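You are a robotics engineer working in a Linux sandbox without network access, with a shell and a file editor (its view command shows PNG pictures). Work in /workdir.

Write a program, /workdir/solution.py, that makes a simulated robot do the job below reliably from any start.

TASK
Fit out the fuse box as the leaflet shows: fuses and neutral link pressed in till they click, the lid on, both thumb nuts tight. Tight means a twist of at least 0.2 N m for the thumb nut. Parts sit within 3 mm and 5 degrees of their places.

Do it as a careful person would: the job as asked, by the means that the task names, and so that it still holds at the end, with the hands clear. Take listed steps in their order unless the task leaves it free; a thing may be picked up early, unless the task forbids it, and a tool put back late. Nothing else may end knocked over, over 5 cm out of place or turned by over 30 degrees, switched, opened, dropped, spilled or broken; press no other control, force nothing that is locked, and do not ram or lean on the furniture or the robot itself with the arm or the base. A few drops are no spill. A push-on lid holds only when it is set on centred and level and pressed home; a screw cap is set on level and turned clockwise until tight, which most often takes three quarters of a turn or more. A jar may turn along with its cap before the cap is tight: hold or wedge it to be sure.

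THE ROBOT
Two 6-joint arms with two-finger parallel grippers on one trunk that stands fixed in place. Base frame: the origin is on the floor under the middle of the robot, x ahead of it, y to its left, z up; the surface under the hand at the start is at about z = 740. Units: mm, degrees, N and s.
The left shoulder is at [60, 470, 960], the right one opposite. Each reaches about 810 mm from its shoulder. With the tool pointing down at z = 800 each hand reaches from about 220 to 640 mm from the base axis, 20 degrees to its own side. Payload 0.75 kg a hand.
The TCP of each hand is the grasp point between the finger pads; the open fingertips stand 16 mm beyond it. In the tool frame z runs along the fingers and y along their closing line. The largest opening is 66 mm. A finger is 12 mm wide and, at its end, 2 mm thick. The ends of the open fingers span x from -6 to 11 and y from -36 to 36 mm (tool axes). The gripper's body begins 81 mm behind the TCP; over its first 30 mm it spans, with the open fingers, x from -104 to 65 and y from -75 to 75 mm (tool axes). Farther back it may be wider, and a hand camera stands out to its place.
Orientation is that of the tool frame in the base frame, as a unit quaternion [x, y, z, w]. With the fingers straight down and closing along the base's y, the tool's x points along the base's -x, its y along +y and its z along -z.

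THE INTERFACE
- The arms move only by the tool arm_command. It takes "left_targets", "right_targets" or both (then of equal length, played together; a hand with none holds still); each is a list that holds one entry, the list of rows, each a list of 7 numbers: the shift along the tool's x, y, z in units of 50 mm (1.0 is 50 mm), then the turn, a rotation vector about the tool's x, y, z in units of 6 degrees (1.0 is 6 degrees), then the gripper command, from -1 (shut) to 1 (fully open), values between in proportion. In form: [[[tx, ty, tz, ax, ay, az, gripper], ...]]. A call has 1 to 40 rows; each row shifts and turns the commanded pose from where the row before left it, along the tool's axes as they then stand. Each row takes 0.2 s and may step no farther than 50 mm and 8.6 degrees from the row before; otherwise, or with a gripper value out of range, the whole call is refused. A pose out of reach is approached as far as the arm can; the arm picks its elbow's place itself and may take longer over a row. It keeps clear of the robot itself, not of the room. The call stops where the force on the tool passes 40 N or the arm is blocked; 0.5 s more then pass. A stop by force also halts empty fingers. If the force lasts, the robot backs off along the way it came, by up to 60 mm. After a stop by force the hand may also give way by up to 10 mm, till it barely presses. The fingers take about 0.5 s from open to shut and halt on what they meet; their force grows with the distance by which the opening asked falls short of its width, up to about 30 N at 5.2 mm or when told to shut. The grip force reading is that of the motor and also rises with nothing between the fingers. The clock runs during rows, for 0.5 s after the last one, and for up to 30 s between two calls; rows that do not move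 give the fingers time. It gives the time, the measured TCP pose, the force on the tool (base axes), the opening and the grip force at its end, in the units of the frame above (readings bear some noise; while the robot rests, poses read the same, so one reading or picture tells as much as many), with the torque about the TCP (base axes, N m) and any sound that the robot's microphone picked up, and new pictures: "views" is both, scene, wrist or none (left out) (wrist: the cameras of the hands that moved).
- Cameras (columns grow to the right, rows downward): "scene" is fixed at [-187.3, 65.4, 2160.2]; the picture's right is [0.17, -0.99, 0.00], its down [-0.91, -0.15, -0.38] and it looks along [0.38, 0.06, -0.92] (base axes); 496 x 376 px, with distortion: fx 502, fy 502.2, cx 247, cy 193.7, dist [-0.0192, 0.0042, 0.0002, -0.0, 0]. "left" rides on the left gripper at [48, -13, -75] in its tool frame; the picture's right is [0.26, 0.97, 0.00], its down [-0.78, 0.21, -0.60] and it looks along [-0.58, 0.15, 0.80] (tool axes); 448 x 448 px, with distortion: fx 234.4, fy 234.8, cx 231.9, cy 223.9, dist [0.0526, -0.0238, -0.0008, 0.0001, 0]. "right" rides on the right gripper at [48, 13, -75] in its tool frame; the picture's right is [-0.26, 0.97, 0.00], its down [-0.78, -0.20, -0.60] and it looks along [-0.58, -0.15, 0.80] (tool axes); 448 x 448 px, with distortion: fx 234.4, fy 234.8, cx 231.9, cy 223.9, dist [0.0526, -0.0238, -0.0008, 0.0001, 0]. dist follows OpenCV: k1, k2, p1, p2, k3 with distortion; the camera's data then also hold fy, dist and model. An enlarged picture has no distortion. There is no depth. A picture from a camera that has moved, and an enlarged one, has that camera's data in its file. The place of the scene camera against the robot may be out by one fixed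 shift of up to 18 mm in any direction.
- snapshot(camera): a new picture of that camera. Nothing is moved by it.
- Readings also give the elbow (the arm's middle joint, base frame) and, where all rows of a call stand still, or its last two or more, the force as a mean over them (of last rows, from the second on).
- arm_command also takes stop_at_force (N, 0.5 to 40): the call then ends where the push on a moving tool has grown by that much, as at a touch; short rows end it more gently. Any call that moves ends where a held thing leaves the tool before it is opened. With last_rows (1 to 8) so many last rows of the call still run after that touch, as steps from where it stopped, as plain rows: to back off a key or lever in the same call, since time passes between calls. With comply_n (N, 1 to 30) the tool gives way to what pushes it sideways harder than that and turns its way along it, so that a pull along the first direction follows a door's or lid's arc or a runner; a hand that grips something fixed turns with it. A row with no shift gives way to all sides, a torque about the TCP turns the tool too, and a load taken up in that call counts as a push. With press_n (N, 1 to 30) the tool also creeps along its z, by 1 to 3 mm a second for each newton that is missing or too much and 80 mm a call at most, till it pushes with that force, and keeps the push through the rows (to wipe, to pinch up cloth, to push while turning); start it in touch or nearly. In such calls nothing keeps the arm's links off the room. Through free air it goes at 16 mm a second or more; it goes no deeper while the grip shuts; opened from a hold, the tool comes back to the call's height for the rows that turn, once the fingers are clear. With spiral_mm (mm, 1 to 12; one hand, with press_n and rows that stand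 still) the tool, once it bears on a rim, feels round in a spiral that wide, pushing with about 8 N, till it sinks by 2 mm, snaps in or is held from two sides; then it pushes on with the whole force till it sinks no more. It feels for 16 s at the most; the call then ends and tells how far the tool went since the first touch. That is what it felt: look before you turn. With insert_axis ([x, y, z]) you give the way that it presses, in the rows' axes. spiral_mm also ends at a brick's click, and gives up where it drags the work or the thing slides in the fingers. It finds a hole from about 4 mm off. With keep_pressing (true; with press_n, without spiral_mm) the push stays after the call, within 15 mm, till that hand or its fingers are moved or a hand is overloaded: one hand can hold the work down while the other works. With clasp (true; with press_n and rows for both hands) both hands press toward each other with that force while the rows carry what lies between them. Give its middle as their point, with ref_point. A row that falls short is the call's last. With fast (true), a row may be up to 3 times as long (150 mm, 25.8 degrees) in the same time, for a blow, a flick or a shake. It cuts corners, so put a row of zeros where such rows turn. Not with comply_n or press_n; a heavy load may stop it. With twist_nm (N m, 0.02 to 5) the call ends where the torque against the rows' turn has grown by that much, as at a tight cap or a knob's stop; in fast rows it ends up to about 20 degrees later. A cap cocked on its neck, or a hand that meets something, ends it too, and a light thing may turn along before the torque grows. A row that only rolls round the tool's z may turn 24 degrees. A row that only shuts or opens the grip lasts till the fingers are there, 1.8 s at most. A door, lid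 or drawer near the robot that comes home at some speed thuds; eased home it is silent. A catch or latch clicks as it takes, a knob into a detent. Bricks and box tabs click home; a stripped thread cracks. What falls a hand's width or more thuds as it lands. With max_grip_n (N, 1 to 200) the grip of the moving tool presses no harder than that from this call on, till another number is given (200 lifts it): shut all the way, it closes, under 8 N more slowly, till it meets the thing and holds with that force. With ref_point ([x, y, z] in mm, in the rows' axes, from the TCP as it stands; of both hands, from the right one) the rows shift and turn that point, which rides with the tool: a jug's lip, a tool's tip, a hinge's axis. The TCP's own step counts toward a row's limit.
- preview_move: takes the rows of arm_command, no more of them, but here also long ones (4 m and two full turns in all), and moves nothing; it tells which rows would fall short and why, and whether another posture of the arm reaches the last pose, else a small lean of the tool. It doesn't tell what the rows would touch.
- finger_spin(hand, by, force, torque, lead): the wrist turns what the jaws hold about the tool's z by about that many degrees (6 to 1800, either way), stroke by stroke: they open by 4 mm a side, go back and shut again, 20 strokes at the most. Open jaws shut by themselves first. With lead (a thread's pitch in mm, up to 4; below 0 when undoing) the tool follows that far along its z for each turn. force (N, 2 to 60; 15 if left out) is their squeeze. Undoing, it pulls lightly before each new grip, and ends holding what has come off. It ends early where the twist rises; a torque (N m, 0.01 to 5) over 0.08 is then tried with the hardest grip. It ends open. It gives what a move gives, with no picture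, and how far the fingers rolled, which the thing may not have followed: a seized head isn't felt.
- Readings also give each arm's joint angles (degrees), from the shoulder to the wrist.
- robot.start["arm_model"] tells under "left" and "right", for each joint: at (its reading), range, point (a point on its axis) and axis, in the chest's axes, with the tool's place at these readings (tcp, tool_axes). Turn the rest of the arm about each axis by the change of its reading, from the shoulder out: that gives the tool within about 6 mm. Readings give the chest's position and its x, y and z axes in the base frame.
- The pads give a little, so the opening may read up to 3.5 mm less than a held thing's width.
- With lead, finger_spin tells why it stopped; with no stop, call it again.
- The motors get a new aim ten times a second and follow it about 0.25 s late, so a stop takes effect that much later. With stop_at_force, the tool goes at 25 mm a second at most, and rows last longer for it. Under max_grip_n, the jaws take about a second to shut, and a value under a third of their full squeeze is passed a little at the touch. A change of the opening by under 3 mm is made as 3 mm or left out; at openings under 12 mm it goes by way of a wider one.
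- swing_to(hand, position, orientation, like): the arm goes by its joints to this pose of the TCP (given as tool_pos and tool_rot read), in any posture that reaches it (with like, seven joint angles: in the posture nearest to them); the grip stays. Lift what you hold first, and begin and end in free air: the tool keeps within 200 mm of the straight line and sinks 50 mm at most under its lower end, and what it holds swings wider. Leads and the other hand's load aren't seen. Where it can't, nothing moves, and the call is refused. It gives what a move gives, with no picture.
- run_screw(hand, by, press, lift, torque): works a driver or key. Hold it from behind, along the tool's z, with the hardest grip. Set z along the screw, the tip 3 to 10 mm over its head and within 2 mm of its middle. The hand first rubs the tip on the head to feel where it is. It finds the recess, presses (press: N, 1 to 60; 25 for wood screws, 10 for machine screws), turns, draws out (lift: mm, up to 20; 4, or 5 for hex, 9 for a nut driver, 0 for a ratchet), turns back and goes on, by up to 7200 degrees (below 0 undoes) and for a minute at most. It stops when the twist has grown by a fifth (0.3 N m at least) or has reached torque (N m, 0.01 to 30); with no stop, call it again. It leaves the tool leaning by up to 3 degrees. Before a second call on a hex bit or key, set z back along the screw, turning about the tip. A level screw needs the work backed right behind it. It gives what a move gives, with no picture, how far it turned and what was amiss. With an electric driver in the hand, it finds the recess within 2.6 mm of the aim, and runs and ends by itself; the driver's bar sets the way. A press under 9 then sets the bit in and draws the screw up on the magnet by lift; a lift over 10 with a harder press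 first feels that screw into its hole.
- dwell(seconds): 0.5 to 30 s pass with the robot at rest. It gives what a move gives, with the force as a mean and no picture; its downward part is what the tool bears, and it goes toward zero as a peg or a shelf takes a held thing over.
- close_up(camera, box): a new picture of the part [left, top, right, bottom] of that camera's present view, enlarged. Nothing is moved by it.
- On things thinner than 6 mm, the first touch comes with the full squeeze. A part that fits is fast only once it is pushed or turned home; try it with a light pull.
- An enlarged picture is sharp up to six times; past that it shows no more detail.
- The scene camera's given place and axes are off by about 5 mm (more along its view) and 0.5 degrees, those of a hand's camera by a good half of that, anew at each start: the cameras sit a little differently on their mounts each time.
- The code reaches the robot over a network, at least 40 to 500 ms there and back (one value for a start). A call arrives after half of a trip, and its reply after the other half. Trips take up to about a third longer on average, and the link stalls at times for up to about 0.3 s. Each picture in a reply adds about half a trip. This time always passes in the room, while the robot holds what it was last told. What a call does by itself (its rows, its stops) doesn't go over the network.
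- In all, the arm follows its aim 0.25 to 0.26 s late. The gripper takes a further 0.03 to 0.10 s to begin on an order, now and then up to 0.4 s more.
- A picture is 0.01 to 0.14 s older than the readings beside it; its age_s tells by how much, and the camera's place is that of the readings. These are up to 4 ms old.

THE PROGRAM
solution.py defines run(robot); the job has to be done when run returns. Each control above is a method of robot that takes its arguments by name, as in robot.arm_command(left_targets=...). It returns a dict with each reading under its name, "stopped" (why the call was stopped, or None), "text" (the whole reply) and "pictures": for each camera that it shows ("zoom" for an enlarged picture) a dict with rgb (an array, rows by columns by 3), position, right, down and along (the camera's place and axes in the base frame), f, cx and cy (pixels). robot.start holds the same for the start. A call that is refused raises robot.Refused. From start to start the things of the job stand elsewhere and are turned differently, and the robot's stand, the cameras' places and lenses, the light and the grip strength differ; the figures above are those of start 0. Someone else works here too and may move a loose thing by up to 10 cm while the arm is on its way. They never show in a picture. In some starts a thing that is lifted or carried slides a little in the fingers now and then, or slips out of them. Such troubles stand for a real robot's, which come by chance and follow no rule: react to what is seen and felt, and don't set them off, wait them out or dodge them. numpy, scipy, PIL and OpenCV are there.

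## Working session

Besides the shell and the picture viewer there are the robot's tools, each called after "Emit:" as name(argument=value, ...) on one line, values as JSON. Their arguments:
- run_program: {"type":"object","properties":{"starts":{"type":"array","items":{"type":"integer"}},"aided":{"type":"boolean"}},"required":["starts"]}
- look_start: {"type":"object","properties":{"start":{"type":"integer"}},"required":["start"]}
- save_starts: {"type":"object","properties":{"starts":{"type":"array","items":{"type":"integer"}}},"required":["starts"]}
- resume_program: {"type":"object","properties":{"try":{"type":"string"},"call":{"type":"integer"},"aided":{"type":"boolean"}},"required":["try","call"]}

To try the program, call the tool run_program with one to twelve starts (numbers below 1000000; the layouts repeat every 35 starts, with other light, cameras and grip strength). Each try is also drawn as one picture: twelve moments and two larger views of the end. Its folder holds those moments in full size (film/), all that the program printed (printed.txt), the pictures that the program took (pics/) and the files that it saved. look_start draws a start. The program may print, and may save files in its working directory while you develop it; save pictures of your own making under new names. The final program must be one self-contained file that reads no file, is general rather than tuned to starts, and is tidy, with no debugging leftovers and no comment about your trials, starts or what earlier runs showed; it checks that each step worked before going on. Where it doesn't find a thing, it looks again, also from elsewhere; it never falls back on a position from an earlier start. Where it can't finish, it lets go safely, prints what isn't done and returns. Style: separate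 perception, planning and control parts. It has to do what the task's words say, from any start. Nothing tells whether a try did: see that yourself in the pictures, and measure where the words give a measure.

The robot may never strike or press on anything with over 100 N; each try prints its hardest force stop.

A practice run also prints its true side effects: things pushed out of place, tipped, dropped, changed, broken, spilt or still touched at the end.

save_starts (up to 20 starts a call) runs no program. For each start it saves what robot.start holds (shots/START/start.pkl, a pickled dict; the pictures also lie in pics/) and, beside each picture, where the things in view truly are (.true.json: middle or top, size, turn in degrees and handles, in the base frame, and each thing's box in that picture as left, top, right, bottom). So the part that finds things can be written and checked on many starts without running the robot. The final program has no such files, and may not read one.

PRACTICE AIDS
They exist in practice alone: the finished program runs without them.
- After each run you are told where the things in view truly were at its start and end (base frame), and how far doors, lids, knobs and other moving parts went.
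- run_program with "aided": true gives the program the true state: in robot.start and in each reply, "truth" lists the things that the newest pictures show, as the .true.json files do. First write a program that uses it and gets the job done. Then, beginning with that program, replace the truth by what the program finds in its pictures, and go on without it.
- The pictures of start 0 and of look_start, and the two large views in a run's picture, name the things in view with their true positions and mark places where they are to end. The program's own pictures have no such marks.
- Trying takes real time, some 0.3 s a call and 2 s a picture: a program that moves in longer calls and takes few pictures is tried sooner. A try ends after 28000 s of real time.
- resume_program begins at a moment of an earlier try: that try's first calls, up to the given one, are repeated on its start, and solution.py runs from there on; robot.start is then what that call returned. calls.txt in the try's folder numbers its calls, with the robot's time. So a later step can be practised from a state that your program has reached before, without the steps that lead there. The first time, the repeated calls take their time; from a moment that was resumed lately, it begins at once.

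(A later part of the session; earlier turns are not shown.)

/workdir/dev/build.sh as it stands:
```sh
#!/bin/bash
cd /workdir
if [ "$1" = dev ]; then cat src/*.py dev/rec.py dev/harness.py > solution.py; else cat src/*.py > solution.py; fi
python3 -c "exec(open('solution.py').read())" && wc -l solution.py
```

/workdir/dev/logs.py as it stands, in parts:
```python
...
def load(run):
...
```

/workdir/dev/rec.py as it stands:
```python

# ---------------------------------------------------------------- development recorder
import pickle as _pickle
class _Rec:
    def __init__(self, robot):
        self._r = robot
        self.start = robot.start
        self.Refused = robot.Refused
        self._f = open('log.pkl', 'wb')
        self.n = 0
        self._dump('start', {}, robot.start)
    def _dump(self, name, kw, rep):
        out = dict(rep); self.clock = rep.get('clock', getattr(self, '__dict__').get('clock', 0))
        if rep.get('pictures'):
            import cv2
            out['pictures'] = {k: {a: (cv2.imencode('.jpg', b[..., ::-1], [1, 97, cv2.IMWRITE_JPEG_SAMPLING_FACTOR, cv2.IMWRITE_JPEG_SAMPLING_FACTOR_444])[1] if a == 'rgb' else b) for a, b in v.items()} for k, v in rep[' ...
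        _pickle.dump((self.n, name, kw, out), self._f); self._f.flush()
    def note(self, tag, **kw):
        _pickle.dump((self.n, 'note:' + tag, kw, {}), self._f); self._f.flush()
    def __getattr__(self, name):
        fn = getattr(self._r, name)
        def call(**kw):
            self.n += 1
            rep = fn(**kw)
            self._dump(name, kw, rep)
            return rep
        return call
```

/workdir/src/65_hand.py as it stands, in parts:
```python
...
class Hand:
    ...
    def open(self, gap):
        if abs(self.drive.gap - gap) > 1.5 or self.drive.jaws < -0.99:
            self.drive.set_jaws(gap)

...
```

```bash
cd /workdir/dev && (OMP_NUM_THREADS=1 python3 dry.py 5 3 > ../tmp/d1.txt 2>&1 & OMP_NUM_THREADS=1 python3 dry.py 7 11 > ../tmp/d2.txt 2>&1; wait); cat ../tmp/d1.txt ../tmp/d2.txt; cd ..; python3 - <<'E'
import json,glob,numpy as np
for s in range(20):
    tr={}
    for f in glob.glob(f'/workdir/shots/{s}/pics/*.true.json'):
        for t in json.load(open(f))['things']: tr[t['name'],tuple(t['centre'])]=t
    P=np.array([t['centre'] for t in tr.values() if t['name']=='partition']).mean(0)
    print(s,(round(P[0]-90),round(P[1]+237)),end='; ')
E
dev/build.sh dev
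```

```text
5 box [473. 100.] 81s calls 615 pics 169 rows 5028 {'survey': 1, 'take': 24, 'hand_over': 3} done 15 
   notes [] 
   hits []
3 box [423. 250.] 75s calls 571 pics 160 rows 4395 {'survey': 1, 'take': 23, 'hand_over': 1} done 15 
   notes [] 
   hits []
7 box [423. 200.] 78s calls 601 pics 166 rows 4841 {'survey': 1, 'take': 24, 'hand_over': 2} done 15 
   notes [] 
   hits []
11 box [423. 100.] 72s calls 587 pics 163 rows 4703 {'survey': 1, 'take': 23, 'hand_over': 2} done 15 
   notes [] 
   hits []
0 (423, 251); 1 (423, 102); 2 (423, 201); 3 (423, 251); 4 (423, 201); 5 (473, 102); 6 (423, 251); 7 (423, 201); 8 (423, 151); 9 (423, 251); 10 (423, 201); 11 (423, 101); 12 (423, 102); 13 (473, 201); 14 (423, 251); 15 (423, 201); 16 (423, 102); 17 (423, 151); 18 (373, 301); 19 (473, 251); 2364 solution.py
```

Emit:
run_program(starts=[3,5,7,8,9,11,13,18], aided=true)

```text
start 3: the program ran to its end; ended at 1700 s after 675 calls; force stops 0; side effects: none; picture: runs/022_start3/film.png
truly, at the start (base frame, mm): wide grommet middle [558.0, 153.0, 753.0], turned 112.0 degrees; narrow grommet middle [429.0, 426.0, 753.0], turned -120.0 degrees; narrow grommet middle [268.0, 274.0, 753.0], turned -110.0 degrees; partition middle [513.0, 58.0, 779.0], turned -90.0 degrees; partition middle [513.0, 13.0, 779.0], turned -90.0 degrees; partition middle [513.0, -29.0, 779.0], turned -90.0 degrees; terminal cover middle [429.0, -40.0, 752.0], turned -82.0 degrees; terminal cover middle [321.0, 489.0, 752.0], turned 85.0 degrees; box lid middle [545.0, 621.0, 778.0], turned 99.0 degrees; blade fuse middle [315.0, 71.0, 754.0], turned -86.0 degrees; blade fuse middle [632.0, -60.0, 754.0], turned -70.0 degrees; blade fuse middle [325.0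, -70.0, 754.0], turned -109.0 degrees; neutral link middle [524.0, -113.0, 751.0], turned -139.0 degrees; thumb nut middle [517.0, -202.0, 750.0], turned -177.0 degrees; thumb nut middle [461.0, -218.0, 750.0], turned -139.0 degrees; leaflet middle [702.0, 251.0, 873.0], turned -89.0 degrees
truly, at the end (base frame, mm): wide grommet middle [330.0, 250.0, 763.0], turned 90.0 degrees; narrow grommet middle [516.0, 280.0, 763.0], turned -90.0 degrees; narrow grommet middle [516.0, 216.0, 763.0], turned 90.0 degrees; partition middle [423.0, 202.0, 779.0], turned 90.0 degrees; partition middle [423.0, 250.0, 779.0], turned 90.0 degrees; partition middle [423.0, 297.0, 779.0], turned -90.0 degrees; terminal cover middle [366.0, 249.0, 782.0], turned -90.0 degrees; terminal cover middle [482.0, 250.0, 782.0], turned 90.0 degrees; box lid middle [422.0, 250.0, 814.0], turned -90.0 degrees; blade fuse middle [423.0, 274.0, 780.0], turned 90.0 degrees; blade fuse middle [423.0, 226.0, 780.0], turned 90.0 degrees; blade fuse middle [423.0, 322.0, 780.0], turned -90.0 degrees; neutral link middle [423.0, 178.0, 780.0], turned 90.0 degrees; thumb nut middle [343.0, 160.0, 840.0], turned -51.0 degrees; thumb nut middle [503.0, 340.0, 840.0], turned -1.0 degrees
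far left grommet held 26 [ 0.9  0.4 -0.9  0.  -0.   0.1] 0
far left grommet True [ 0.5  0.2 -0.8 -0.2 -0.  -0.2]
far right grommet held 26 [-1.3 -0.6 -1.1  0.2 -0.3  0.1] 0
far right grommet True [-1.  -0.4 -1.   0.5 -0.1 -0.1]
near grommet held 26 [-0.4 -0.2 -0.8  0.1  0.   0.1] 0
near grommet True [-0.4 -0.3 -0.7  0.   0.   0. ]
fuse L1 held 26 [-0.2 -0.3  0.4  0.2 -0.3 -0.1] 1
fuse L1 True [-0.2 -0.3  0.4 -0.1 -0.4 -0.1]
fuse L2 held 26 [0.3 0.1 0.3 0.1 0.  0.3] 1
fuse L2 True [0.  0.2 0.3 0.2 0.6 0.3]
fuse L3 held 26 [ 0.2 -0.1  0.4 -0.2  0.1 -0. ] 1
fuse L3 True [ 0.1 -0.   0.2 -0.1  0.5  0. ]
neutral link held 26 [ 0.4 -0.2 -0.7 -0.5  0.3  0. ] 1
neutral link True [ 0.9 -0.2 -0.9 -0.6 -1.1 -0.1]
partition 1 held 12 [-0.2  0.6 -1.1  0.2  0.6 -0. ] 0
partition 1 True [-0.5  0.7 -1.3  0.3  0.6  0.2]
partition 2 held 12 [ 0.1  0.2 -0.9  0.7  0.4  0.2] 0
partition 2 True [ 0.1  0.2 -0.8  0.1  0.2  0. ]
partition 3 held 12 [-1.   0.3 -1.4 -0.2  0.1 -0.2] 0
partition 3 True [-0.8  0.  -1.5  2.   0.2  0.1]
green cover held 12 [-0.3 -1.5  0.5 -0.9 -0.1 -0.3] 0
green cover True [-0.1 -1.1  0.6 -0.9  0.4 -0.3]
yellow cover held 12 [-0.4 -0.8  1.6 -0.3  0.1 -0.1] 0
yellow cover True [-0.1 -0.7  1.7 -0.1 -0.2  0.1]
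lid held 12 [-1.5  0.3 -0.7  0.2  0.1 -0.1] 0
lid True [-1.2  0.  -0.3  0.2  0.4 -0.1]
far thumb nut True [ 0.  -0.2 -0.3 -0.4 -0.5  0. ]
near thumb nut True [ 0.1 -0.3 -0.5 -0.4 -0.2  0. ]
The fuse box is fitted out.
calls 675 real 2587 s cpu 192 s

start 5: the program ran to its end; ended at 1794 s after 723 calls; force stops 0; side effects: none; picture: runs/022_start5/film.png
truly, at the start (base frame, mm): wide grommet middle [465.0, -128.0, 753.0], turned -160.0 degrees; narrow grommet middle [414.0, 266.0, 753.0], turned 162.0 degrees; narrow grommet middle [429.0, -76.0, 753.0], turned -163.0 degrees; partition middle [563.0, -91.0, 779.0], turned -90.0 degrees; partition middle [563.0, -136.0, 779.0], turned -90.0 degrees; partition middle [563.0, -179.0, 779.0], turned -90.0 degrees; terminal cover middle [433.0, -268.0, 752.0], turned 107.0 degrees; terminal cover middle [330.0, 326.0, 752.0], turned -171.0 degrees; box lid middle [551.0, 490.0, 778.0], turned 161.0 degrees; blade fuse middle [336.0, -411.0, 754.0], turned -47.0 degrees; blade fuse middle [326.0, -197.0, 754.0], turned -121.0 degrees; blade fuse middle [315.0, -64.0, 754.0], turned 69.0 degrees; neutral link middle [329.0, -298.0, 764.0], turned -122.0 degrees; thumb nut middle [695.0, -321.0, 750.0], turned 95.0 degrees; thumb nut middle [451.0, -404.0, 750.0], turned -42.0 degrees; leaflet middle [729.0, 100.0, 873.0], turned -87.0 degrees
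truly, at the end (base frame, mm): wide grommet middle [380.0, 100.0, 763.0], turned -90.0 degrees; narrow grommet middle [566.0, 130.0, 763.0], turned -90.0 degrees; narrow grommet middle [566.0, 66.0, 763.0], turned -90.0 degrees; partition middle [473.0, 52.0, 779.0], turned 90.0 degrees; partition middle [472.0, 99.0, 779.0], turned 90.0 degrees; partition middle [473.0, 148.0, 779.0], turned 90.0 degrees; terminal cover middle [415.0, 100.0, 782.0], turned -90.0 degrees; terminal cover middle [531.0, 100.0, 782.0], turned 90.0 degrees; box lid middle [474.0, 100.0, 814.0], turned -90.0 degrees; blade fuse middle [473.0, 124.0, 780.0], turned 90.0 degrees; blade fuse middle [473.0, 172.0, 780.0], turned -90.0 degrees; blade fuse middle [473.0, 76.0, 780.0], turned 90.0 degrees; neutral link middle [473.0, 28.0, 780.0], turned 90.0 degrees; thumb nut middle [393.0, 10.0, 840.0], turned -109.0 degrees; thumb nut middle [553.0, 190.0, 840.0], turned 60.0 degrees
far left grommet held 26 [-0.6 -0.7 -0.4 -0.1 -0.6  0.3] 0
far left grommet True [-0.5 -0.3 -0.4  0.3 -0.3  0.3]
far right grommet: the narrow grommet isn't where it was
far right grommet held 26 [-0.9 -0.3 -0.3  0.   0.2 -0.2] 0
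far right grommet True [-1.1 -0.2 -0.2  0.4  0.5 -0.3]
near grommet held 26 [ 0.1  0.5 -0.5  0.1  0.5  0.1] 0
near grommet True [ 0.3  0.7 -0.4  0.7  0.3  0. ]
fuse L1 held 26 [-0.4  0.   0.3  0.1 -0.2 -0. ] 1
fuse L1 True [-0.4 -0.  -0.1 -0.2 -0.1  0.1]
fuse L2 held 26 [ 0.2 -0.3  0.  -0.4  0.2 -0. ] 1
fuse L2 True [ 0.2  0.  -0.2 -0.1  0.2 -0. ]
fuse L3: the right arm was held up
fuse L3: the right arm was held up
fuse L3 held 26 [ 0.2  0.   0.4 -0.1  0.2  0.1] 1
fuse L3 True [-0.  -0.1  0.4 -0.1  0.5  0.7]
neutral link held 26 [ 0.3 -0.  -0.7 -0.6 -0.3  0. ] 1
neutral link True [ 0.1 -0.4 -0.7 -1.5 -0.5  0. ]
partition 1 held 12 [-0.5  0.4 -0.6  0.3  0.1  0.2] 0
partition 1 True [-1.   0.5 -0.8  0.5  0.9  0.3]
partition 2 held 12 [ 0.5 -0.2 -1.6  0.4  0.2 -0.2] 0
partition 2 True [ 0.4  0.3 -1.1 -1.5  0.2 -0. ]
partition 3 held 12 [-0.  -0.5 -1.3 -0.  -0.  -0.7] 0
partition 3 True [-0.1 -0.2 -1.1  0.1  0.7 -0.1]
green cover held 12 [ 0.4 -0.2  0.7  1.1 -0.1  0.4] 0
green cover True [ 0.3 -0.2  0.7  1.1  0.2  0.7]
yellow cover held 12 [-0.4 -0.4  1.  -0.4  0.1 -0. ] 0
yellow cover True [-0.6 -0.1  0.9 -0.9 -0.3 -0.1]
lid held 12 [ 0.7 -0.5  0.3 -0.2 -0.1 -0. ] 0
lid True [ 0.9 -0.4  0.1  0.  -0.1 -0. ]
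far thumb nut True [ 0.  -0.1 -0.2 -0.3 -0.3  0. ]
near thumb nut True [ 0.1 -0.2 -0.2 -0.1 -0.2 -0. ]
The fuse box is fitted out.
calls 723 real 2760 s cpu 202 s

start 7: the program ran to its end; ended at 1866 s after 722 calls; force stops 0; side effects: none; picture: runs/022_start7/film.png
truly, at the start (base frame, mm): wide grommet middle [406.0, 13.0, 753.0], turned 80.0 degrees; narrow grommet middle [558.0, 169.0, 753.0], turned 67.0 degrees; narrow grommet middle [314.0, -64.0, 753.0], turned -63.0 degrees; partition middle [513.0, 8.0, 779.0], turned -90.0 degrees; partition middle [513.0, -37.0, 779.0], turned -90.0 degrees; partition middle [513.0, -79.0, 779.0], turned -90.0 degrees; terminal cover middle [454.0, -272.0, 752.0], turned 119.0 degrees; terminal cover middle [254.0, 358.0, 752.0], turned -121.0 degrees; box lid middle [459.0, 501.0, 778.0], turned 63.0 degrees; blade fuse middle [326.0, 22.0, 754.0], turned -144.0 degrees; blade fuse middle [266.0, 189.0, 754.0], turned -162.0 degrees; blade fuse middle [394.0, -96.0, 754.0], turned -83.0 degrees; neutral link middle [283.0, -305.0, 751.0], turned 172.0 degrees; thumb nut middle [250.0, -155.0, 750.0], turned -125.0 degrees; thumb nut middle [355.0, -181.0, 750.0], turned 69.0 degrees
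truly, at the end (base frame, mm): wide grommet middle [330.0, 200.0, 763.0], turned 90.0 degrees; narrow grommet middle [516.0, 166.0, 763.0], turned 90.0 degrees; narrow grommet middle [516.0, 229.0, 763.0], turned 90.0 degrees; partition middle [423.0, 152.0, 779.0], turned 90.0 degrees; partition middle [424.0, 200.0, 779.0], turned -90.0 degrees; partition middle [423.0, 248.0, 779.0], turned -90.0 degrees; terminal cover middle [366.0, 199.0, 782.0], turned -90.0 degrees; terminal cover middle [481.0, 200.0, 782.0], turned -90.0 degrees; box lid middle [424.0, 200.0, 814.0], turned -90.0 degrees; blade fuse middle [423.0, 224.0, 780.0], turned -90.0 degrees; blade fuse middle [423.0, 176.0, 780.0], turned -90.0 degrees; blade fuse middle [423.0, 272.0, 780.0], turned 90.0 degrees; neutral link middle [423.0, 128.0, 780.0], turned -90.0 degrees; thumb nut middle [343.0, 110.0, 840.0], turned -18.0 degrees; thumb nut middle [503.0, 290.0, 840.0], turned -159.0 degrees
far left grommet held 26 [-0.2  0.1 -1.1 -0.2 -0.2  0.2] 0
far left grommet True [ 0.1  0.5 -1.   0.1 -0.2 -0.2]
far right grommet held 26 [ 0.2  0.3 -0.7 -0.1 -0.4 -0.1] 0
far right grommet True [ 0.1  0.4 -0.5  0.3 -0.5 -0.3]
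near grommet held 26 [ 0.2  0.3 -0.7  0.1 -0.3 -0.2] 0
near grommet True [ 0.4  0.6 -0.5  0.7 -0.5 -0.2]
fuse L1 held 26 [ 0.1 -0.1  0.2 -0.1 -0.   0.2] 1
fuse L1 True [ 0.3  0.2  0.1  0.5 -0.1  0.1]
fuse L2 held 26 [ 0.2 -0.3  1.8  0.2  0.9  0.1] 0
fuse L2 held 32 [-0.1  0.1  0.3  0.3 -0.2  0.1] 1
fuse L2 True [-0.3 -0.1  0.2 -0.1 -0.1  0.1]
fuse L3 held 26 [-0.4 -0.3  0.2  0.   0.1 -0. ] 1
fuse L3 True [-0.2 -0.4  0.2 -0.3 -0.5  0. ]
neutral link held 26 [-0.2 -1.8 -0.4 -2.2  0.5 -0.9] 1
neutral link True [ 0.1 -1.7 -0.4 -2.  -0.1 -0.7]
partition 1 held 12 [-0.3  0.1 -1.6 -0.1  0.1  0.1] 0
partition 1 True [-0.2  0.2 -1.7 -0.1  0.1  0.1]
partition 2 held 12 [ 0.6 -0.5 -1.3  0.  -0.2  0.1] 0
partition 2 True [ 0.6 -0.6 -1.3  0.1 -0.2  0.2]
partition 3 held 12 [-0.3 -0.3 -1.2 -0.2 -0.  -0.1] 0
partition 3 True [-0.4 -0.4 -1.5 -0.1 -0.  -0.1]
green cover held 12 [ 0.6  0.4  0.8 -1.8 -0.1  0.1] 0
green cover True [ 0.2 -0.4  0.5 -1.1  0.3 -0.2]
yellow cover held 12 [ 0.8  0.6  1.  -0.2  0.1  0.2] 0
yellow cover True [ 1.   0.5  0.9 -0.5  0.3  0.2]
lid held 12 [ 1.   0.8  0.2  0.2 -0.1  0. ] 0
lid True [ 1.1  0.7  0.4  0.3  0.2 -0. ]
far thumb nut True [ 0.   0.  -0.4 -0.2 -0.5 -0. ]
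near thumb nut True [ 0.4 -0.5 -0.5 -0.5 -0.1  0. ]
The fuse box is fitted out.
calls 722 real 2852 s cpu 213 s

start 8: the program ran to its end; ended at 1807 s after 757 calls; force stops 0; side effects: none; picture: runs/022_start8/film.png
truly, at the start (base frame, mm): wide grommet middle [325.0, -53.0, 753.0], turned -84.0 degrees; narrow grommet middle [314.0, 299.0, 753.0], turned -89.0 degrees; narrow grommet middle [367.0, -53.0, 753.0], turned -112.0 degrees; partition middle [513.0, -42.0, 779.0], turned -90.0 degrees; partition middle [513.0, -87.0, 779.0], turned -90.0 degrees; partition middle [513.0, -129.0, 779.0], turned -90.0 degrees; terminal cover middle [416.0, -119.0, 752.0], turned -88.0 degrees; terminal cover middle [252.0, 451.0, 752.0], turned -64.0 degrees; box lid middle [473.0, 448.0, 778.0], turned -95.0 degrees; blade fuse middle [249.0, 3.0, 754.0], turned -139.0 degrees; blade fuse middle [319.0, -231.0, 754.0], turned 57.0 degrees; blade fuse middle [254.0, -94.0, 754.0], turned 71.0 degrees; neutral link middle [618.0, -210.0, 751.0], turned -79.0 degrees; thumb nut middle [579.0, -279.0, 750.0], turned 91.0 degrees; thumb nut middle [448.0, -277.0, 750.0], turned -80.0 degrees
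truly, at the end (base frame, mm): wide grommet middle [330.0, 150.0, 763.0], turned -90.0 degrees; narrow grommet middle [516.0, 179.0, 763.0], turned 90.0 degrees; narrow grommet middle [516.0, 116.0, 763.0], turned -90.0 degrees; partition middle [422.0, 102.0, 779.0], turned 90.0 degrees; partition middle [422.0, 150.0, 779.0], turned 90.0 degrees; partition middle [423.0, 199.0, 779.0], turned -90.0 degrees; terminal cover middle [365.0, 151.0, 782.0], turned 90.0 degrees; terminal cover middle [481.0, 150.0, 782.0], turned -90.0 degrees; box lid middle [422.0, 149.0, 814.0], turned -90.0 degrees; blade fuse middle [423.0, 126.0, 780.0], turned 90.0 degrees; blade fuse middle [423.0, 222.0, 780.0], turned -90.0 degrees; blade fuse middle [423.0, 174.0, 780.0], turned 90.0 degrees; neutral link middle [423.0, 78.0, 780.0], turned -90.0 degrees; thumb nut middle [343.0, 60.0, 840.0], turned -175.0 degrees; thumb nut middle [503.0, 240.0, 840.0], turned 49.0 degrees
far left grommet held 26 [-0.   0.3 -0.7 -0.1 -0.   0. ] 0
far left grommet True [ 0.   0.4 -0.7  0.3  0.1  0. ]
far right grommet held 26 [-1.2 -0.2 -0.2 -0.6 -0.2  0. ] 0
far right grommet True [-0.8 -0.1 -0.5  0.2  0.2  0.1]
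near grommet held 26 [-0.2 -0.2 -0.7 -0.3 -0.1  0.2] 0
near grommet True [ 0.1 -0.1 -0.7  0.4  0.3  0.2]
fuse L1: stopped in row 5 (left hand): the held thing left the tool; the commanded pose is now the measured one
fuse L1 held 26 [-0.3  0.4  0.2  0.1 -0.2  0.3] 1
fuse L1 True [ 0.2  0.2  0.2 -0.1 -0.6  0.8]
fuse L2: the fingers didn't close on the fuse
fuse L2 held 26 [ 0.8  0.2 -0.1  0.2 -0.3  0.1] 1
fuse L2 True [ 0.6  0.6 -0.2  0.5  0.3  0.3]
fuse L3 held 26 [-0.2  0.   0.  -0.1  0.1 -0. ] 1
fuse L3 True [-0.3 -0.3 -0.3 -0.7  0.1  0.1]
neutral link held 26 [-0.  -0.4 -0.4 -0.1  0.1 -0.1] 1
neutral link True [ 0.4 -0.6 -0.5 -0.5 -0.3 -0.3]
partition 1 held 12 [ 0.   0.4 -0.9  0.5  0.2 -0.3] 0
partition 1 True [ 0.1  0.7 -0.9  0.4  0.3 -0. ]
partition 2 held 12 [-0.1 -0.3 -1.  -0.1  0.1 -0.3] 0
partition 2 True [-0.  -0.1 -1.1  0.2  0.6 -0.1]
partition 3 held 12 [-0.4  0.  -1.5 -0.  -0.2  0. ] 0
partition 3 True [-0.3  0.3 -1.3 -0.8 -0.4  0.2]
green cover held 12 [ 0.8 -0.3  0.5 -0.4  0.2 -0.4] 0
green cover True [ 0.8 -0.4  0.4 -0.6  0.5 -0.6]
yellow cover held 12 [-0.6 -0.7  2.  -0.4  0.1 -0. ] 0
yellow cover held 24 [-0.7 -0.6  1.6 -0.4  0.   0.1] 0
yellow cover True [-0.9 -0.3  1.1 -0.8 -0.4 -0.3]
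lid held 12 [-0.7 -1.4  0.2 -0.1  0.   0.1] 0
lid True [-0.7 -1.2  0.1 -0.2  0.2 -0. ]
far thumb nut True [ 0.1  0.  -0.6 -0.4 -0.5 -0. ]
near thumb nut True [ 0.1 -0.  -0.4 -0.5  0.1  0. ]
The fuse box is fitted out.
calls 757 real 2811 s cpu 208 s

start 9: the program ran to its end; ended at 1609 s after 699 calls; force stops 0; side effects: none; picture: runs/022_start9/film.png
truly, at the start (base frame, mm): wide grommet middle [407.0, 95.0, 753.0], turned 9.0 degrees; narrow grommet middle [572.0, 236.0, 753.0], turned -62.0 degrees; narrow grommet middle [253.0, 324.0, 753.0], turned -130.0 degrees; partition middle [513.0, 58.0, 779.0], turned -90.0 degrees; partition middle [513.0, 13.0, 779.0], turned -90.0 degrees; partition middle [513.0, -29.0, 779.0], turned -90.0 degrees; terminal cover middle [469.0, -147.0, 752.0], turned -166.0 degrees; terminal cover middle [284.0, 484.0, 752.0], turned -95.0 degrees; box lid middle [463.0, 532.0, 778.0], turned 17.0 degrees; blade fuse middle [306.0, 49.0, 754.0], turned -167.0 degrees; blade fuse middle [567.0, 147.0, 754.0], turned -9.0 degrees; blade fuse middle [669.0, -144.0, 754.0], turned -152.0 degrees; neutral link middle [249.0, 169.0, 751.0], turned 96.0 degrees; thumb nut middle [231.0, 44.0, 750.0], turned 161.0 degrees; thumb nut middle [252.0, -164.0, 750.0], turned 170.0 degrees; leaflet middle [722.0, 157.0, 873.0], turned -88.0 degrees
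truly, at the end (base frame, mm): wide grommet middle [330.0, 250.0, 763.0], turned 90.0 degrees; narrow grommet middle [516.0, 280.0, 763.0], turned 90.0 degrees; narrow grommet middle [516.0, 216.0, 763.0], turned 90.0 degrees; partition middle [423.0, 202.0, 779.0], turned 90.0 degrees; partition middle [424.0, 250.0, 779.0], turned 90.0 degrees; partition middle [423.0, 297.0, 779.0], turned -90.0 degrees; terminal cover middle [365.0, 250.0, 782.0], turned -90.0 degrees; terminal cover middle [481.0, 250.0, 782.0], turned -90.0 degrees; box lid middle [424.0, 249.0, 814.0], turned -90.0 degrees; blade fuse middle [423.0, 322.0, 780.0], turned -90.0 degrees; blade fuse middle [423.0, 274.0, 780.0], turned -90.0 degrees; blade fuse middle [423.0, 226.0, 780.0], turned -90.0 degrees; neutral link middle [423.0, 178.0, 780.0], turned -90.0 degrees; thumb nut middle [503.0, 340.0, 840.0], turned -62.0 degrees; thumb nut middle [343.0, 160.0, 840.0], turned -97.0 degrees
far left grommet held 26 [-0.6 -0.3 -0.7  0.1  0.1  0.4] 0
far left grommet True [-0.3  0.2 -0.7  0.3  0.2  0.4]
far right grommet held 26 [ 0.3  0.4  1.4  0.3 -0.   0.2] 0
far right grommet True [-0.1 -0.3  1.1 -0.1 -0.6  0.2]
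near grommet held 26 [ 0.2  0.  -0.7 -0.1  0.1 -0.1] 0
near grommet True [ 0.1  0.1 -0.6  0.7  0.3 -0.2]
fuse L1 held 26 [-0.3  0.1  0.3  0.1 -0.2  0.1] 1
fuse L1 True [-0.3 -0.4  0.3 -0.5 -0.4  0.2]
fuse L2: the fuse isn't where it was
fuse L2 held 26 [ 0.   0.2  0.1  0.4 -0.3  0.4] 1
fuse L2 True [-0.1  0.  -0.1  0.  -0.5  0.4]
fuse L3 held 26 [-0.3 -0.1  0.3  0.1  0.   0.1] 1
fuse L3 True [-0.1 -0.4  0.2 -0.5 -0.4  0.2]
neutral link held 26 [-1.   0.2 -0.3  0.2  0.1  0.1] 1
neutral link True [-0.5 -0.1 -0.3 -0.2 -0.6 -0.3]
partition 1 held 12 [-0.   0.6 -0.5  0.2  0.2 -0.3] 0
partition 1 True [ 0.   0.4 -0.8  0.2  0.   0. ]
partition 2 held 12 [-0.4  0.4 -1.  -0.1  0.   0. ] 0
partition 2 True [-0.5  0.1 -0.8 -0.2 -0.   0.1]
partition 3 held 12 [-0.6  0.  -1.4 -0.1  0.1 -0.1] 0
partition 3 True [-0.4 -0.4 -1.4  1.2  0.3  0.1]
green cover held 12 [ 0.2  0.2  1.   0.1 -0.1  0.1] 0
green cover True [0.7 0.2 1.  0.1 0.5 0.6]
yellow cover held 12 [ 0.4 -0.   1.1 -0.4  0.1  0.2] 0
yellow cover True [-0.4 -0.2  0.9 -0.9 -0.2  0.3]
lid held 12 [ 0.7 -1.1  0.  -0.  -0.2 -0. ] 0
lid True [ 0.5 -1.6 -0.7 -0.2  0.8 -0.2]
far thumb nut True [-0.  -0.  -0.4 -0.1 -0.6 -0. ]
near thumb nut True [ 0.3 -0.1 -0.4 -0.4 -0.2  0. ]
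The fuse box is fitted out.
calls 699 real 2550 s cpu 210 s

start 11: the program ran to its end; ended at 1684 s after 669 calls; force stops 0; side effects: none; picture: runs/022_start11/film.png
truly, at the start (base frame, mm): wide grommet middle [364.0, 284.0, 753.0], turned 116.0 degrees; narrow grommet middle [481.0, 279.0, 753.0], turned -151.0 degrees; narrow grommet middle [407.0, -175.0, 753.0], turned 97.0 degrees; partition middle [513.0, -92.0, 779.0], turned -90.0 degrees; partition middle [513.0, -137.0, 779.0], turned -90.0 degrees; partition middle [513.0, -179.0, 779.0], turned -90.0 degrees; terminal cover middle [326.0, -295.0, 752.0], turned 8.0 degrees; terminal cover middle [229.0, 323.0, 752.0], turned 101.0 degrees; box lid middle [524.0, 476.0, 778.0], turned 102.0 degrees; blade fuse middle [370.0, -62.0, 754.0], turned 59.0 degrees; blade fuse middle [275.0, -56.0, 754.0], turned -129.0 degrees; blade fuse middle [285.0, -173.0, 754.0], turned -70.0 degrees; neutral link middle [589.0, -357.0, 751.0], turned -112.0 degrees; thumb nut middle [350.0, -370.0, 750.0], turned -172.0 degrees; thumb nut middle [521.0, -262.0, 750.0], turned 12.0 degrees
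truly, at the end (base frame, mm): wide grommet middle [330.0, 100.0, 763.0], turned 90.0 degrees; narrow grommet middle [516.0, 130.0, 763.0], turned -90.0 degrees; narrow grommet middle [516.0, 66.0, 763.0], turned 90.0 degrees; partition middle [423.0, 148.0, 779.0], turned -90.0 degrees; partition middle [422.0, 100.0, 779.0], turned -90.0 degrees; partition middle [424.0, 52.0, 779.0], turned -90.0 degrees; terminal cover middle [365.0, 100.0, 782.0], turned -90.0 degrees; terminal cover middle [481.0, 99.0, 782.0], turned -90.0 degrees; box lid middle [424.0, 100.0, 814.0], turned -90.0 degrees; blade fuse middle [423.0, 76.0, 780.0], turned 90.0 degrees; blade fuse middle [423.0, 124.0, 780.0], turned -90.0 degrees; blade fuse middle [423.0, 172.0, 780.0], turned 90.0 degrees; neutral link middle [423.0, 28.0, 780.0], turned -90.0 degrees; thumb nut middle [343.0, 10.0, 840.0], turned 60.0 degrees; thumb nut middle [503.0, 190.0, 840.0], turned 145.0 degrees
far left grommet held 26 [ 0.6 -0.  -0.8 -0.1 -0.  -0.2] 0
far left grommet True [ 0.4 -0.3 -0.8 -0.3 -0.  -0.4]
far right grommet held 26 [-0.6 -0.1 -1.  -0.9  0.3 -0.1] 0
far right grommet True [-0.6 -0.  -0.8 -0.   0.6 -0. ]
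near grommet held 26 [-0.1  0.1 -0.8 -0.1  0.1 -0.2] 0
near grommet True [-0.   0.2 -0.6  0.7  0.2 -0.2]
fuse L1 held 26 [-0.3  0.   1.5  0.4 -0.   0.4] 0
fuse L1 held 32 [ 0.1 -0.2  0.3  0.2  0.4  0.4] 1
fuse L1 True [-0.  -0.3  0.4  0.3  0.7  1. ]
fuse L2 held 26 [-0.1  0.4  0.2  0.3 -0.3  0.1] 1
fuse L2 True [ 0.1  0.4  0.2  0.1 -0.8  0.7]
fuse L3 held 26 [ 0.8  0.2 -0.2  0.4 -0.4  0.2] 1
fuse L3 True [ 0.6  0.  -0.   0.4  0.2  0.3]
neutral link held 26 [-0.  -0.4 -0.7 -0.   0.3 -0.4] 1
neutral link True [ 0.4 -0.6 -1.  -0.4  0.  -0.5]
partition 1 held 12 [ 0.5  0.3 -1.4  0.4  0.3  0.1] 0
partition 1 True [-0.2  0.3 -1.   0.2  0.8  0.1]
partition 2 held 12 [-0.6  0.5 -1.1  0.1 -0.1 -0.4] 0
partition 2 True [-0.1  0.4 -1.1  0.3 -0.4 -0.1]
partition 3 held 12 [ 0.   0.4 -1.5  0.2 -0.4 -0. ] 0
partition 3 True [ 0.3  0.3 -1.4  0.2 -0.5  0.1]
green cover held 12 [0.2 0.4 1.2 0.1 0.3 0.3] 0
green cover True [0.4 0.2 1.  0.5 0.1 0.7]
yellow cover held 12 [ 0.4  0.   0.9  0.1 -0.1  0.3] 0
yellow cover True [ 0.4  0.1  0.9 -0.7  0.2  0.3]
lid held 12 [ 0.5 -1.2  0.3 -0.6  0.2 -0. ] 0
lid True [ 1.2 -0.6 -0.  -0.3  0.1 -0.1]
far thumb nut True [ 0.5  0.1 -0.6 -0.3 -0.4 -0. ]
near thumb nut True [-0.1 -0.4 -0.7  0.3 -0.9  0. ]
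The fuse box is fitted out.
calls 669 real 2626 s cpu 199 s

start 13: the program ran to its end; ended at 1710 s after 694 calls; force stops 0; side effects: none; picture: runs/022_start13/film.png
truly, at the start (base frame, mm): wide grommet middle [339.0, 210.0, 753.0], turned 128.0 degrees; narrow grommet middle [271.0, 184.0, 753.0], turned -69.0 degrees; narrow grommet middle [354.0, 88.0, 753.0], turned 177.0 degrees; partition middle [563.0, 8.0, 779.0], turned -90.0 degrees; partition middle [563.0, -37.0, 779.0], turned -90.0 degrees; partition middle [563.0, -79.0, 779.0], turned -90.0 degrees; terminal cover middle [518.0, -199.0, 752.0], turned 87.0 degrees; terminal cover middle [342.0, 469.0, 752.0], turned 105.0 degrees; box lid middle [509.0, 466.0, 778.0], turned -3.0 degrees; blade fuse middle [366.0, 2.0, 754.0], turned -52.0 degrees; blade fuse middle [504.0, 50.0, 754.0], turned -86.0 degrees; blade fuse middle [321.0, -91.0, 754.0], turned 88.0 degrees; neutral link middle [383.0, -151.0, 751.0], turned 75.0 degrees; thumb nut middle [617.0, -144.0, 750.0], turned -19.0 degrees; thumb nut middle [610.0, 136.0, 750.0], turned 86.0 degrees
truly, at the end (base frame, mm): wide grommet middle [380.0, 200.0, 763.0], turned 90.0 degrees; narrow grommet middle [566.0, 230.0, 763.0], turned 90.0 degrees; narrow grommet middle [566.0, 166.0, 763.0], turned 90.0 degrees; partition middle [473.0, 248.0, 779.0], turned -90.0 degrees; partition middle [473.0, 199.0, 779.0], turned 90.0 degrees; partition middle [473.0, 152.0, 779.0], turned 90.0 degrees; terminal cover middle [415.0, 200.0, 782.0], turned 90.0 degrees; terminal cover middle [531.0, 199.0, 782.0], turned 90.0 degrees; box lid middle [472.0, 199.0, 814.0], turned -90.0 degrees; blade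 fuse middle [473.0, 176.0, 780.0], turned -90.0 degrees; blade fuse middle [473.0, 224.0, 780.0], turned -90.0 degrees; blade fuse middle [473.0, 272.0, 780.0], turned 90.0 degrees; neutral link middle [473.0, 128.0, 780.0], turned 90.0 degrees; thumb nut middle [393.0, 110.0, 840.0], turned -128.0 degrees; thumb nut middle [553.0, 290.0, 840.0], turned -116.0 degrees
far left grommet held 26 [-0.4 -0.4 -0.6  0.1 -0.3  0.3] 0
far left grommet True [-0.6 -0.3 -0.6  0.1  0.1  0.3]
far right grommet held 26 [ 0.2 -0.2 -0.7  0.2  0.2  0.2] 0
far right grommet True [-0.  -0.4 -0.7 -0.4  0.  -0.1]
near grommet held 26 [ 0.1  0.4 -0.4 -0.2 -0.1 -0. ] 0
near grommet True [ 0.3  0.6 -0.5  0.5  0.5 -0.1]
fuse L1 held 26 [ 0.1 -0.3  0.5 -0.   0.3 -0. ] 1
fuse L1 True [ 0.2  0.   0.2  0.1  0.3 -0.1]
fuse L2 held 26 [-0.2  0.3  0.1  0.3 -0.2 -0. ] 1
fuse L2 True [-0.6  0.7  0.1  0.8 -0.4  0.1]
fuse L3: the fingers didn't close on the fuse
fuse L3 held 26 [-0.5  0.1  0.5  0.3  0.1  0. ] 1
fuse L3 True [-0.2 -0.   0.4  0.1 -0.5  0.1]
neutral link held 26 [ 0.5 -0.1 -0.3 -0.3 -0.1  0.1] 1
neutral link True [ 1.  -0.3 -0.2 -0.4 -0.8 -0.2]
partition 1 held 12 [-0.  -0.  -0.7 -0.1  0.1  0.2] 0
partition 1 True [ 0.1 -0.  -0.9 -0.3  0.1  0.3]
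partition 2 held 12 [-0.2 -0.1 -1.3  0.2  0.6  0.3] 0
partition 2 True [-0.5  0.2 -1.6 -0.4 -0.1  0. ]
partition 3 held 12 [ 0.3 -0.4 -1.1 -0.1 -0.5 -0.3] 0
partition 3 True [ 0.2 -0.3 -1.1 -0.1 -0.4 -0.1]
green cover held 12 [-0.7  0.   1.4  0.1  0.1 -0.1] 0
green cover True [-0.7 -0.5  1.  -0.3 -0.2 -0.1]
yellow cover held 12 [ 0.6 -0.4  1.  -0.4  0.3 -0.1] 0
yellow cover True [ 0.7 -0.4  0.9 -1.2  0.4 -0.2]
lid held 12 [-0.8 -0.5  0.2  0.2 -0.   0.1] 0
lid True [-1.  -0.3 -0.2 -0.  -0.1  0.3]
far thumb nut True [-0.2 -0.1 -0.6 -0.1 -0.6 -0. ]
near thumb nut True [ 0.1 -0.2 -0.6 -0.5 -0.   0. ]
The fuse box is fitted out.
calls 694 real 2698 s cpu 208 s

start 18: the program ran to its end; ended at 1051 s after 541 calls; force stops 0; side effects: none; picture: runs/022_start18/film.png
truly, at the start (base frame, mm): wide grommet middle [229.0, 389.0, 753.0], turned 72.0 degrees; narrow grommet middle [343.0, 427.0, 753.0], turned 158.0 degrees; narrow grommet middle [250.0, 137.0, 753.0], turned 109.0 degrees; partition middle [463.0, 108.0, 779.0], turned -90.0 degrees; partition middle [463.0, 63.0, 779.0], turned -90.0 degrees; partition middle [463.0, 21.0, 779.0], turned -90.0 degrees; terminal cover middle [415.0, -51.0, 752.0], turned 6.0 degrees; terminal cover middle [216.0, 588.0, 752.0], turned -64.0 degrees; box lid middle [392.0, 581.0, 778.0], turned -92.0 degrees; blade fuse middle [229.0, 246.0, 754.0], turned 129.0 degrees; blade fuse middle [374.0, -131.0, 754.0], turned 45.0 degrees; blade fuse middle [352.0, 78.0, 754.0], turned 18.0 degrees; neutral link middle [283.0, -123.0, 751.0], turned -173.0 degrees; thumb nut middle [372.0, 155.0, 750.0], turned -102.0 degrees; thumb nut middle [492.0, 243.0, 750.0], turned 32.0 degrees; leaflet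 middle [652.0, 424.0, 873.0], turned -84.0 degrees
truly, at the end (base frame, mm): wide grommet middle [280.0, 299.0, 763.0], turned 90.0 degrees; narrow grommet middle [466.0, 266.0, 763.0], turned 90.0 degrees; narrow grommet middle [466.0, 330.0, 763.0], turned 90.0 degrees; partition middle [373.0, 252.0, 779.0], turned -90.0 degrees; partition middle [373.0, 301.0, 779.0], turned 90.0 degrees; partition middle [373.0, 347.0, 779.0], turned 90.0 degrees; terminal cover middle [415.0, -51.0, 752.0], turned 6.0 degrees; terminal cover middle [216.0, 588.0, 752.0], turned -64.0 degrees; box lid middle [392.0, 581.0, 778.0], turned -92.0 degrees; blade fuse middle [373.0, 276.0, 780.0], turned 90.0 degrees; blade fuse middle [373.0, 324.0, 780.0], turned 90.0 degrees; blade fuse middle [373.0, 372.0, 780.0], turned -90.0 degrees; neutral link middle [373.0, 228.0, 780.0], turned -90.0 degrees; thumb nut middle [372.0, 155.0, 750.0], turned -102.0 degrees; thumb nut middle [492.0, 243.0, 750.0], turned 32.0 degrees
far left grommet held 26 [ 0.3  0.3 -1.1 -0.2  0.4 -0.1] 0
far left grommet True [ 0.3  0.5 -0.9  0.2  0.3  0. ]
far right grommet held 26 [-0.1 -0.3  0.5  0.4 -0.3 -0.1] 0
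far right grommet True [ 0.   0.   0.5  0.5  0.6 -0.1]
near grommet held 26 [-0.5  0.1 -0.5 -0.  -0.  -0. ] 0
near grommet True [-0.6  0.3 -0.4  0.6 -0.2  0.1]
fuse L1 held 26 [-0.1  0.4  0.4  0.4 -0.1  0.3] 1
fuse L1 True [-0.3 -0.   0.2 -0.5 -0.4  0. ]
fuse L2: the fingers didn't close on the fuse
fuse L2 held 26 [-0.4  0.1  1.8  0.2 -0.2  0.8] 0
fuse L2 held 32 [ 0.  -0.4  0.5 -0.2  0.1  0.3] 1
fuse L2 True [-0.1 -0.4  0.6  0.   0.5  0.7]
fuse L3: the fingers didn't close on the fuse
fuse L3 held 26 [ 0.4  0.3  1.6 -0.   0.1 -0.3] 0
fuse L3 held 32 [ 0.2 -0.2  0.3 -0.1  0.2  0.1] 1
fuse L3 True [0.  0.4 0.2 0.9 0.4 0.2]
neutral link held 26 [-0.1 -5.   0.5 -4.   0.2 -0.4] 1
neutral link True [-0.1 -3.  -0.  -4.6  0.1 -0.3]
partition 1 held 12 [-0.2  0.  -1.1 -0.1 -0.  -0. ] 0
partition 1 True [-0.2 -0.2 -0.9  0.3  0.1  0.6]
partition 2 held 12 [ 0.4 -0.1 -1.1  0.2  0.4 -0.5] 0
partition 2 True [ 0.2 -0.8 -1.  -0.6  0.4 -0.1]
partition 3 held 12 [-0.1 -0.5 -1.8 -0.  -0.   0.1] 0
partition 3 True [-0.4 -0.2 -2.1 -0.7  0.1 -0. ]
green cover: no way to bring a green cover to its seat
green cover: no way to bring a green cover to its seat
green cover: no way to bring a green cover to its seat
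green cover: no way to bring a green cover to its seat
green cover: no way to bring a green cover to its seat
green cover: no way to bring a green cover to its seat
Not done: green cover, yellow cover, lid, far thumb nut, near thumb nut
calls 541 real 1599 s cpu 178 s
```

```bash
cd /workdir && for s in 8 13 18; do echo "== $s"; grep -n -B9 -A3 "didn't close" runs/022_start$s/dev.txt | cut -c1-190 | grep -v "see " ; done | head -80
```

```text
== 8
316- 197   711s     l rows  6 at [252.1  12.2 795. ] miss [ 0.1 -0.9  2.6 -0.4 -0.3  0. ] F [-2.8  2.3  0.5] gap 66.0  
319- 199   715s     l rows  5 at [254.1  10.8 777.5] miss [ 2.3 -2.2  3.1 -0.7 -0.3  0.6] F [ 0.7 -1.8  1.2] gap 66.0  
320- 200   718s     l rows  1 at [251.7  12.3 776.8] miss [-0.2 -0.7  2.5 -0.4  0.3 -0.2] F [ 1.1 -1.1  1.5] gap 66.0  
321- 201   720s    shut 58.7 33.4
322: 201   720s TROUBLE the fingers didn't close on the fuse
323- 201   720s   recover
324- 202   722s   withdraw left
325- 203   725s     l rows  4 at [250.3  14.3 798.5] miss [-1.7  1.6 -3.2  0.4  0.4 -0.4] F [-1.   1.2 -1.1] gap 66.0  
== 13
308- 189   714s     l rows  8 at [351.    7.9 790.1] miss [ 1.1 -4.6  3.3 -0.3 -0.5  0. ] F [ 2.  -2.4 -2.2] gap 66.0  
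310- 191   718s     l rows  1 at [349.8  11.2 788.2] miss [ 0.  -1.2  1.4 -0.2 -0.  -0.1] F [-0.2 -0.7 -1.6] gap 66.0  
311- 192   721s     l rows  4 at [351.1  10.4 772.2] miss [ 1.3 -2.   3.4 -0.5 -0.4  0.2] F [0.2 0.7 1.3] gap 66.0  
312- 193   722s     l rows  1 at [351.2  11.4 772.1] miss [ 1.5 -1.   3.3 -0.5 -0.   0.5] F [ 1.3 -2.9  1. ] gap 66.0  
313- 194   725s     l rows  1 at [350.7  11.2 772. ] miss [ 1.  -1.2  3.2 -0.7  0.1  0.4] F [ 1.4 -4.2  0.2] gap 66.0  
314- 195   727s    shut 59.1 32.6
315: 195   727s TROUBLE the fingers didn't close on the fuse
316- 195   727s   recover
317- 196   729s   withdraw left
318- 197   731s     l rows  4 at [350.1  13.2 793.9] miss [-0.4  2.1 -3.4  0.7  0.2 -0.2] F [-0.8  1.5 -0.3] gap 66.0  
== 18
341- 200   664s     r rows  7 at [ 362.7 -143.2  785.6] miss [-0.1 -1.9 -1.1 -0.1  0.2 -0.4] F [-2.8 -3.9  1.8] gap 66.1  
345- 202   668s     r rows  4 at [ 363.7 -138.8  772. ] miss [ 0.8  2.9  3.3  0.6 -0.1  0.1] F [-0.3 -1.   2.4] gap 66.1  
346- 203   670s     r rows  1 at [ 363.7 -139.   771.8] miss [ 0.8  2.6  3.1  0.6 -0.2 -0.4] F [-2.1 -0.8  4.3] gap 66.1  
347- 204   672s     r rows  1 at [ 362.8 -137.6  770.8] miss [-0.1  4.1  2.1  0.7 -0.  -0.3] F [-0.9  0.5  3.2] gap 66.1  
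348- 205   674s    shut 58.9 24.1
349: 205   674s TROUBLE the fingers didn't close on the fuse
350- 205   674s   recover
351- 206   675s   withdraw right
352- 207   677s     r rows  4 at [ 364.8 -141.1  792.1] miss [-0.1 -1.  -3.2 -0.4  0.2  0.3] F [ 1.1  3.1 -3.4] gap 66.1  
--
437- 265   839s   park right
438- 267   846s     l rows 26 at [239.1 252.8 854. ] miss [-0.2 -0.3  2.5 -0.3 -0.3 -0.2] F [-0.8  0.9  0.2] gap 53.5  
441- 269   850s     l rows  6 at [232.1 247.6 794.9] miss [ 1.2 -1.5  0.8 -0.3 -0.2 -0.1] F [ 1.7 -2.  -0.7] gap 53.5  
444- 271   855s     l rows  5 at [231.1 248.7 772.2] miss [ 0.3 -0.4  0.6  0.1 -0.   0.1] F [ 0.5 -1.4 -1.1] gap 53.5  
445- 272   857s    shut 43.0 25.1
446: 272   857s TROUBLE the fingers didn't close on the fuse
447- 272   857s   recover
448- 273   858s   withdraw left
449- 274   860s     l rows  4 at [229.6 249.7 803.1] miss [-0.9  0.9  0.6  0.2  0.4 -0.1] F [ 1.7 -0.9 -1.4] gap 50.0  
```

```bash
cd /workdir && grep -n -B14 -A3 "held up" runs/022_start5/dev.txt | cut -c1-190 | grep -v "see "; ls runs/022_start18/*.pkl | tail -30 | xargs -n1 basename | sort -t_ -k2 -n | tr '\n' ' '
```

```text
400- 248   898s TAKE right fuse#10 [310.9 -67.2 754.5] width 55.8 lean 40 q [ 52.7  29.6 123.8 143.6  15.4  26.6]
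401- 248   898s   park left
402- 249   908s     l rows 27 at [ 222.5  760.7 1103. ] miss [ 3.1  0.2  2.9  0.1 -0.1 -0.3] F [2.  1.8 2. ] gap 35.5  
403- 250   916s     r rows 31 at [ 291.2 -117.1  838.1] miss [-0.7 -0.6  1.   0.   0.  -0.2] F [ 1.   0.1 -0.9] gap 65.5  
406- 252   921s     r rows  6 at [303.6 -86.5 785.9] miss [-0.9 -3.1 -1.9 -0.4  0.2  0.1] F [-0.7 -1.5 -2.3] gap 65.5  
409- 254   925s     r rows  1 at [304.  -83.2 788.4] miss [-0.4  0.4  0.5  0.2  0.   0.3] F [-1.  -0.9 -1.8] gap 65.5  
410- 255   926s     r rows  4 at [303.8 -83.9 768.5] miss [-0.7 -0.3 -1.4 -0.4 -0.1  0.4] F [-1.  -1.2 -0.7] gap 65.5  
411- 256   928s    shut 55.4 23.6
412- 256   928s   withdraw right
413: 257   931s TROUBLE the right arm was held up
414- 257   931s   recover
415- 257   931s   withdraw right
416: 259   935s TROUBLE the right arm was held up
417- 259   935s   recover
418- 259   935s   withdraw right
419- 261   941s     r rows  3 at [307.  -83.5 827.7] miss [-0.6  0.1 -1.  -0.1  0.3 -0.2] F [ 1.4 -0.2 -3.4] gap 55.4  
log.pkl ck_29_93.0.pkl ck_36_106.2.pkl ck_72_167.4.pkl ck_87_198.5.pkl ck_110_237.7.pkl ck_125_267.3.pkl ck_152_312.8.pkl ck_168_356.6.pkl ck_195_403.4.pkl ck_217_446.9.pkl ck_232_483.8.pkl ck_265_550.0.pkl ck_283_579.3.pkl ck_298_608.5.pkl ck_315_651.4.pkl ck_347_716.7.pkl ck_363_757.8.pkl ck_389_812.0.pkl ck_421_868.6.pkl ck_455_940.4.pkl ck_489_1012.1.pkl ck_502_1033.9.pkl ck_510_1038.0.pkl ck_518_1042.0.pkl ck_526_1046.0.pkl ck_534_1050.0.pkl 
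```

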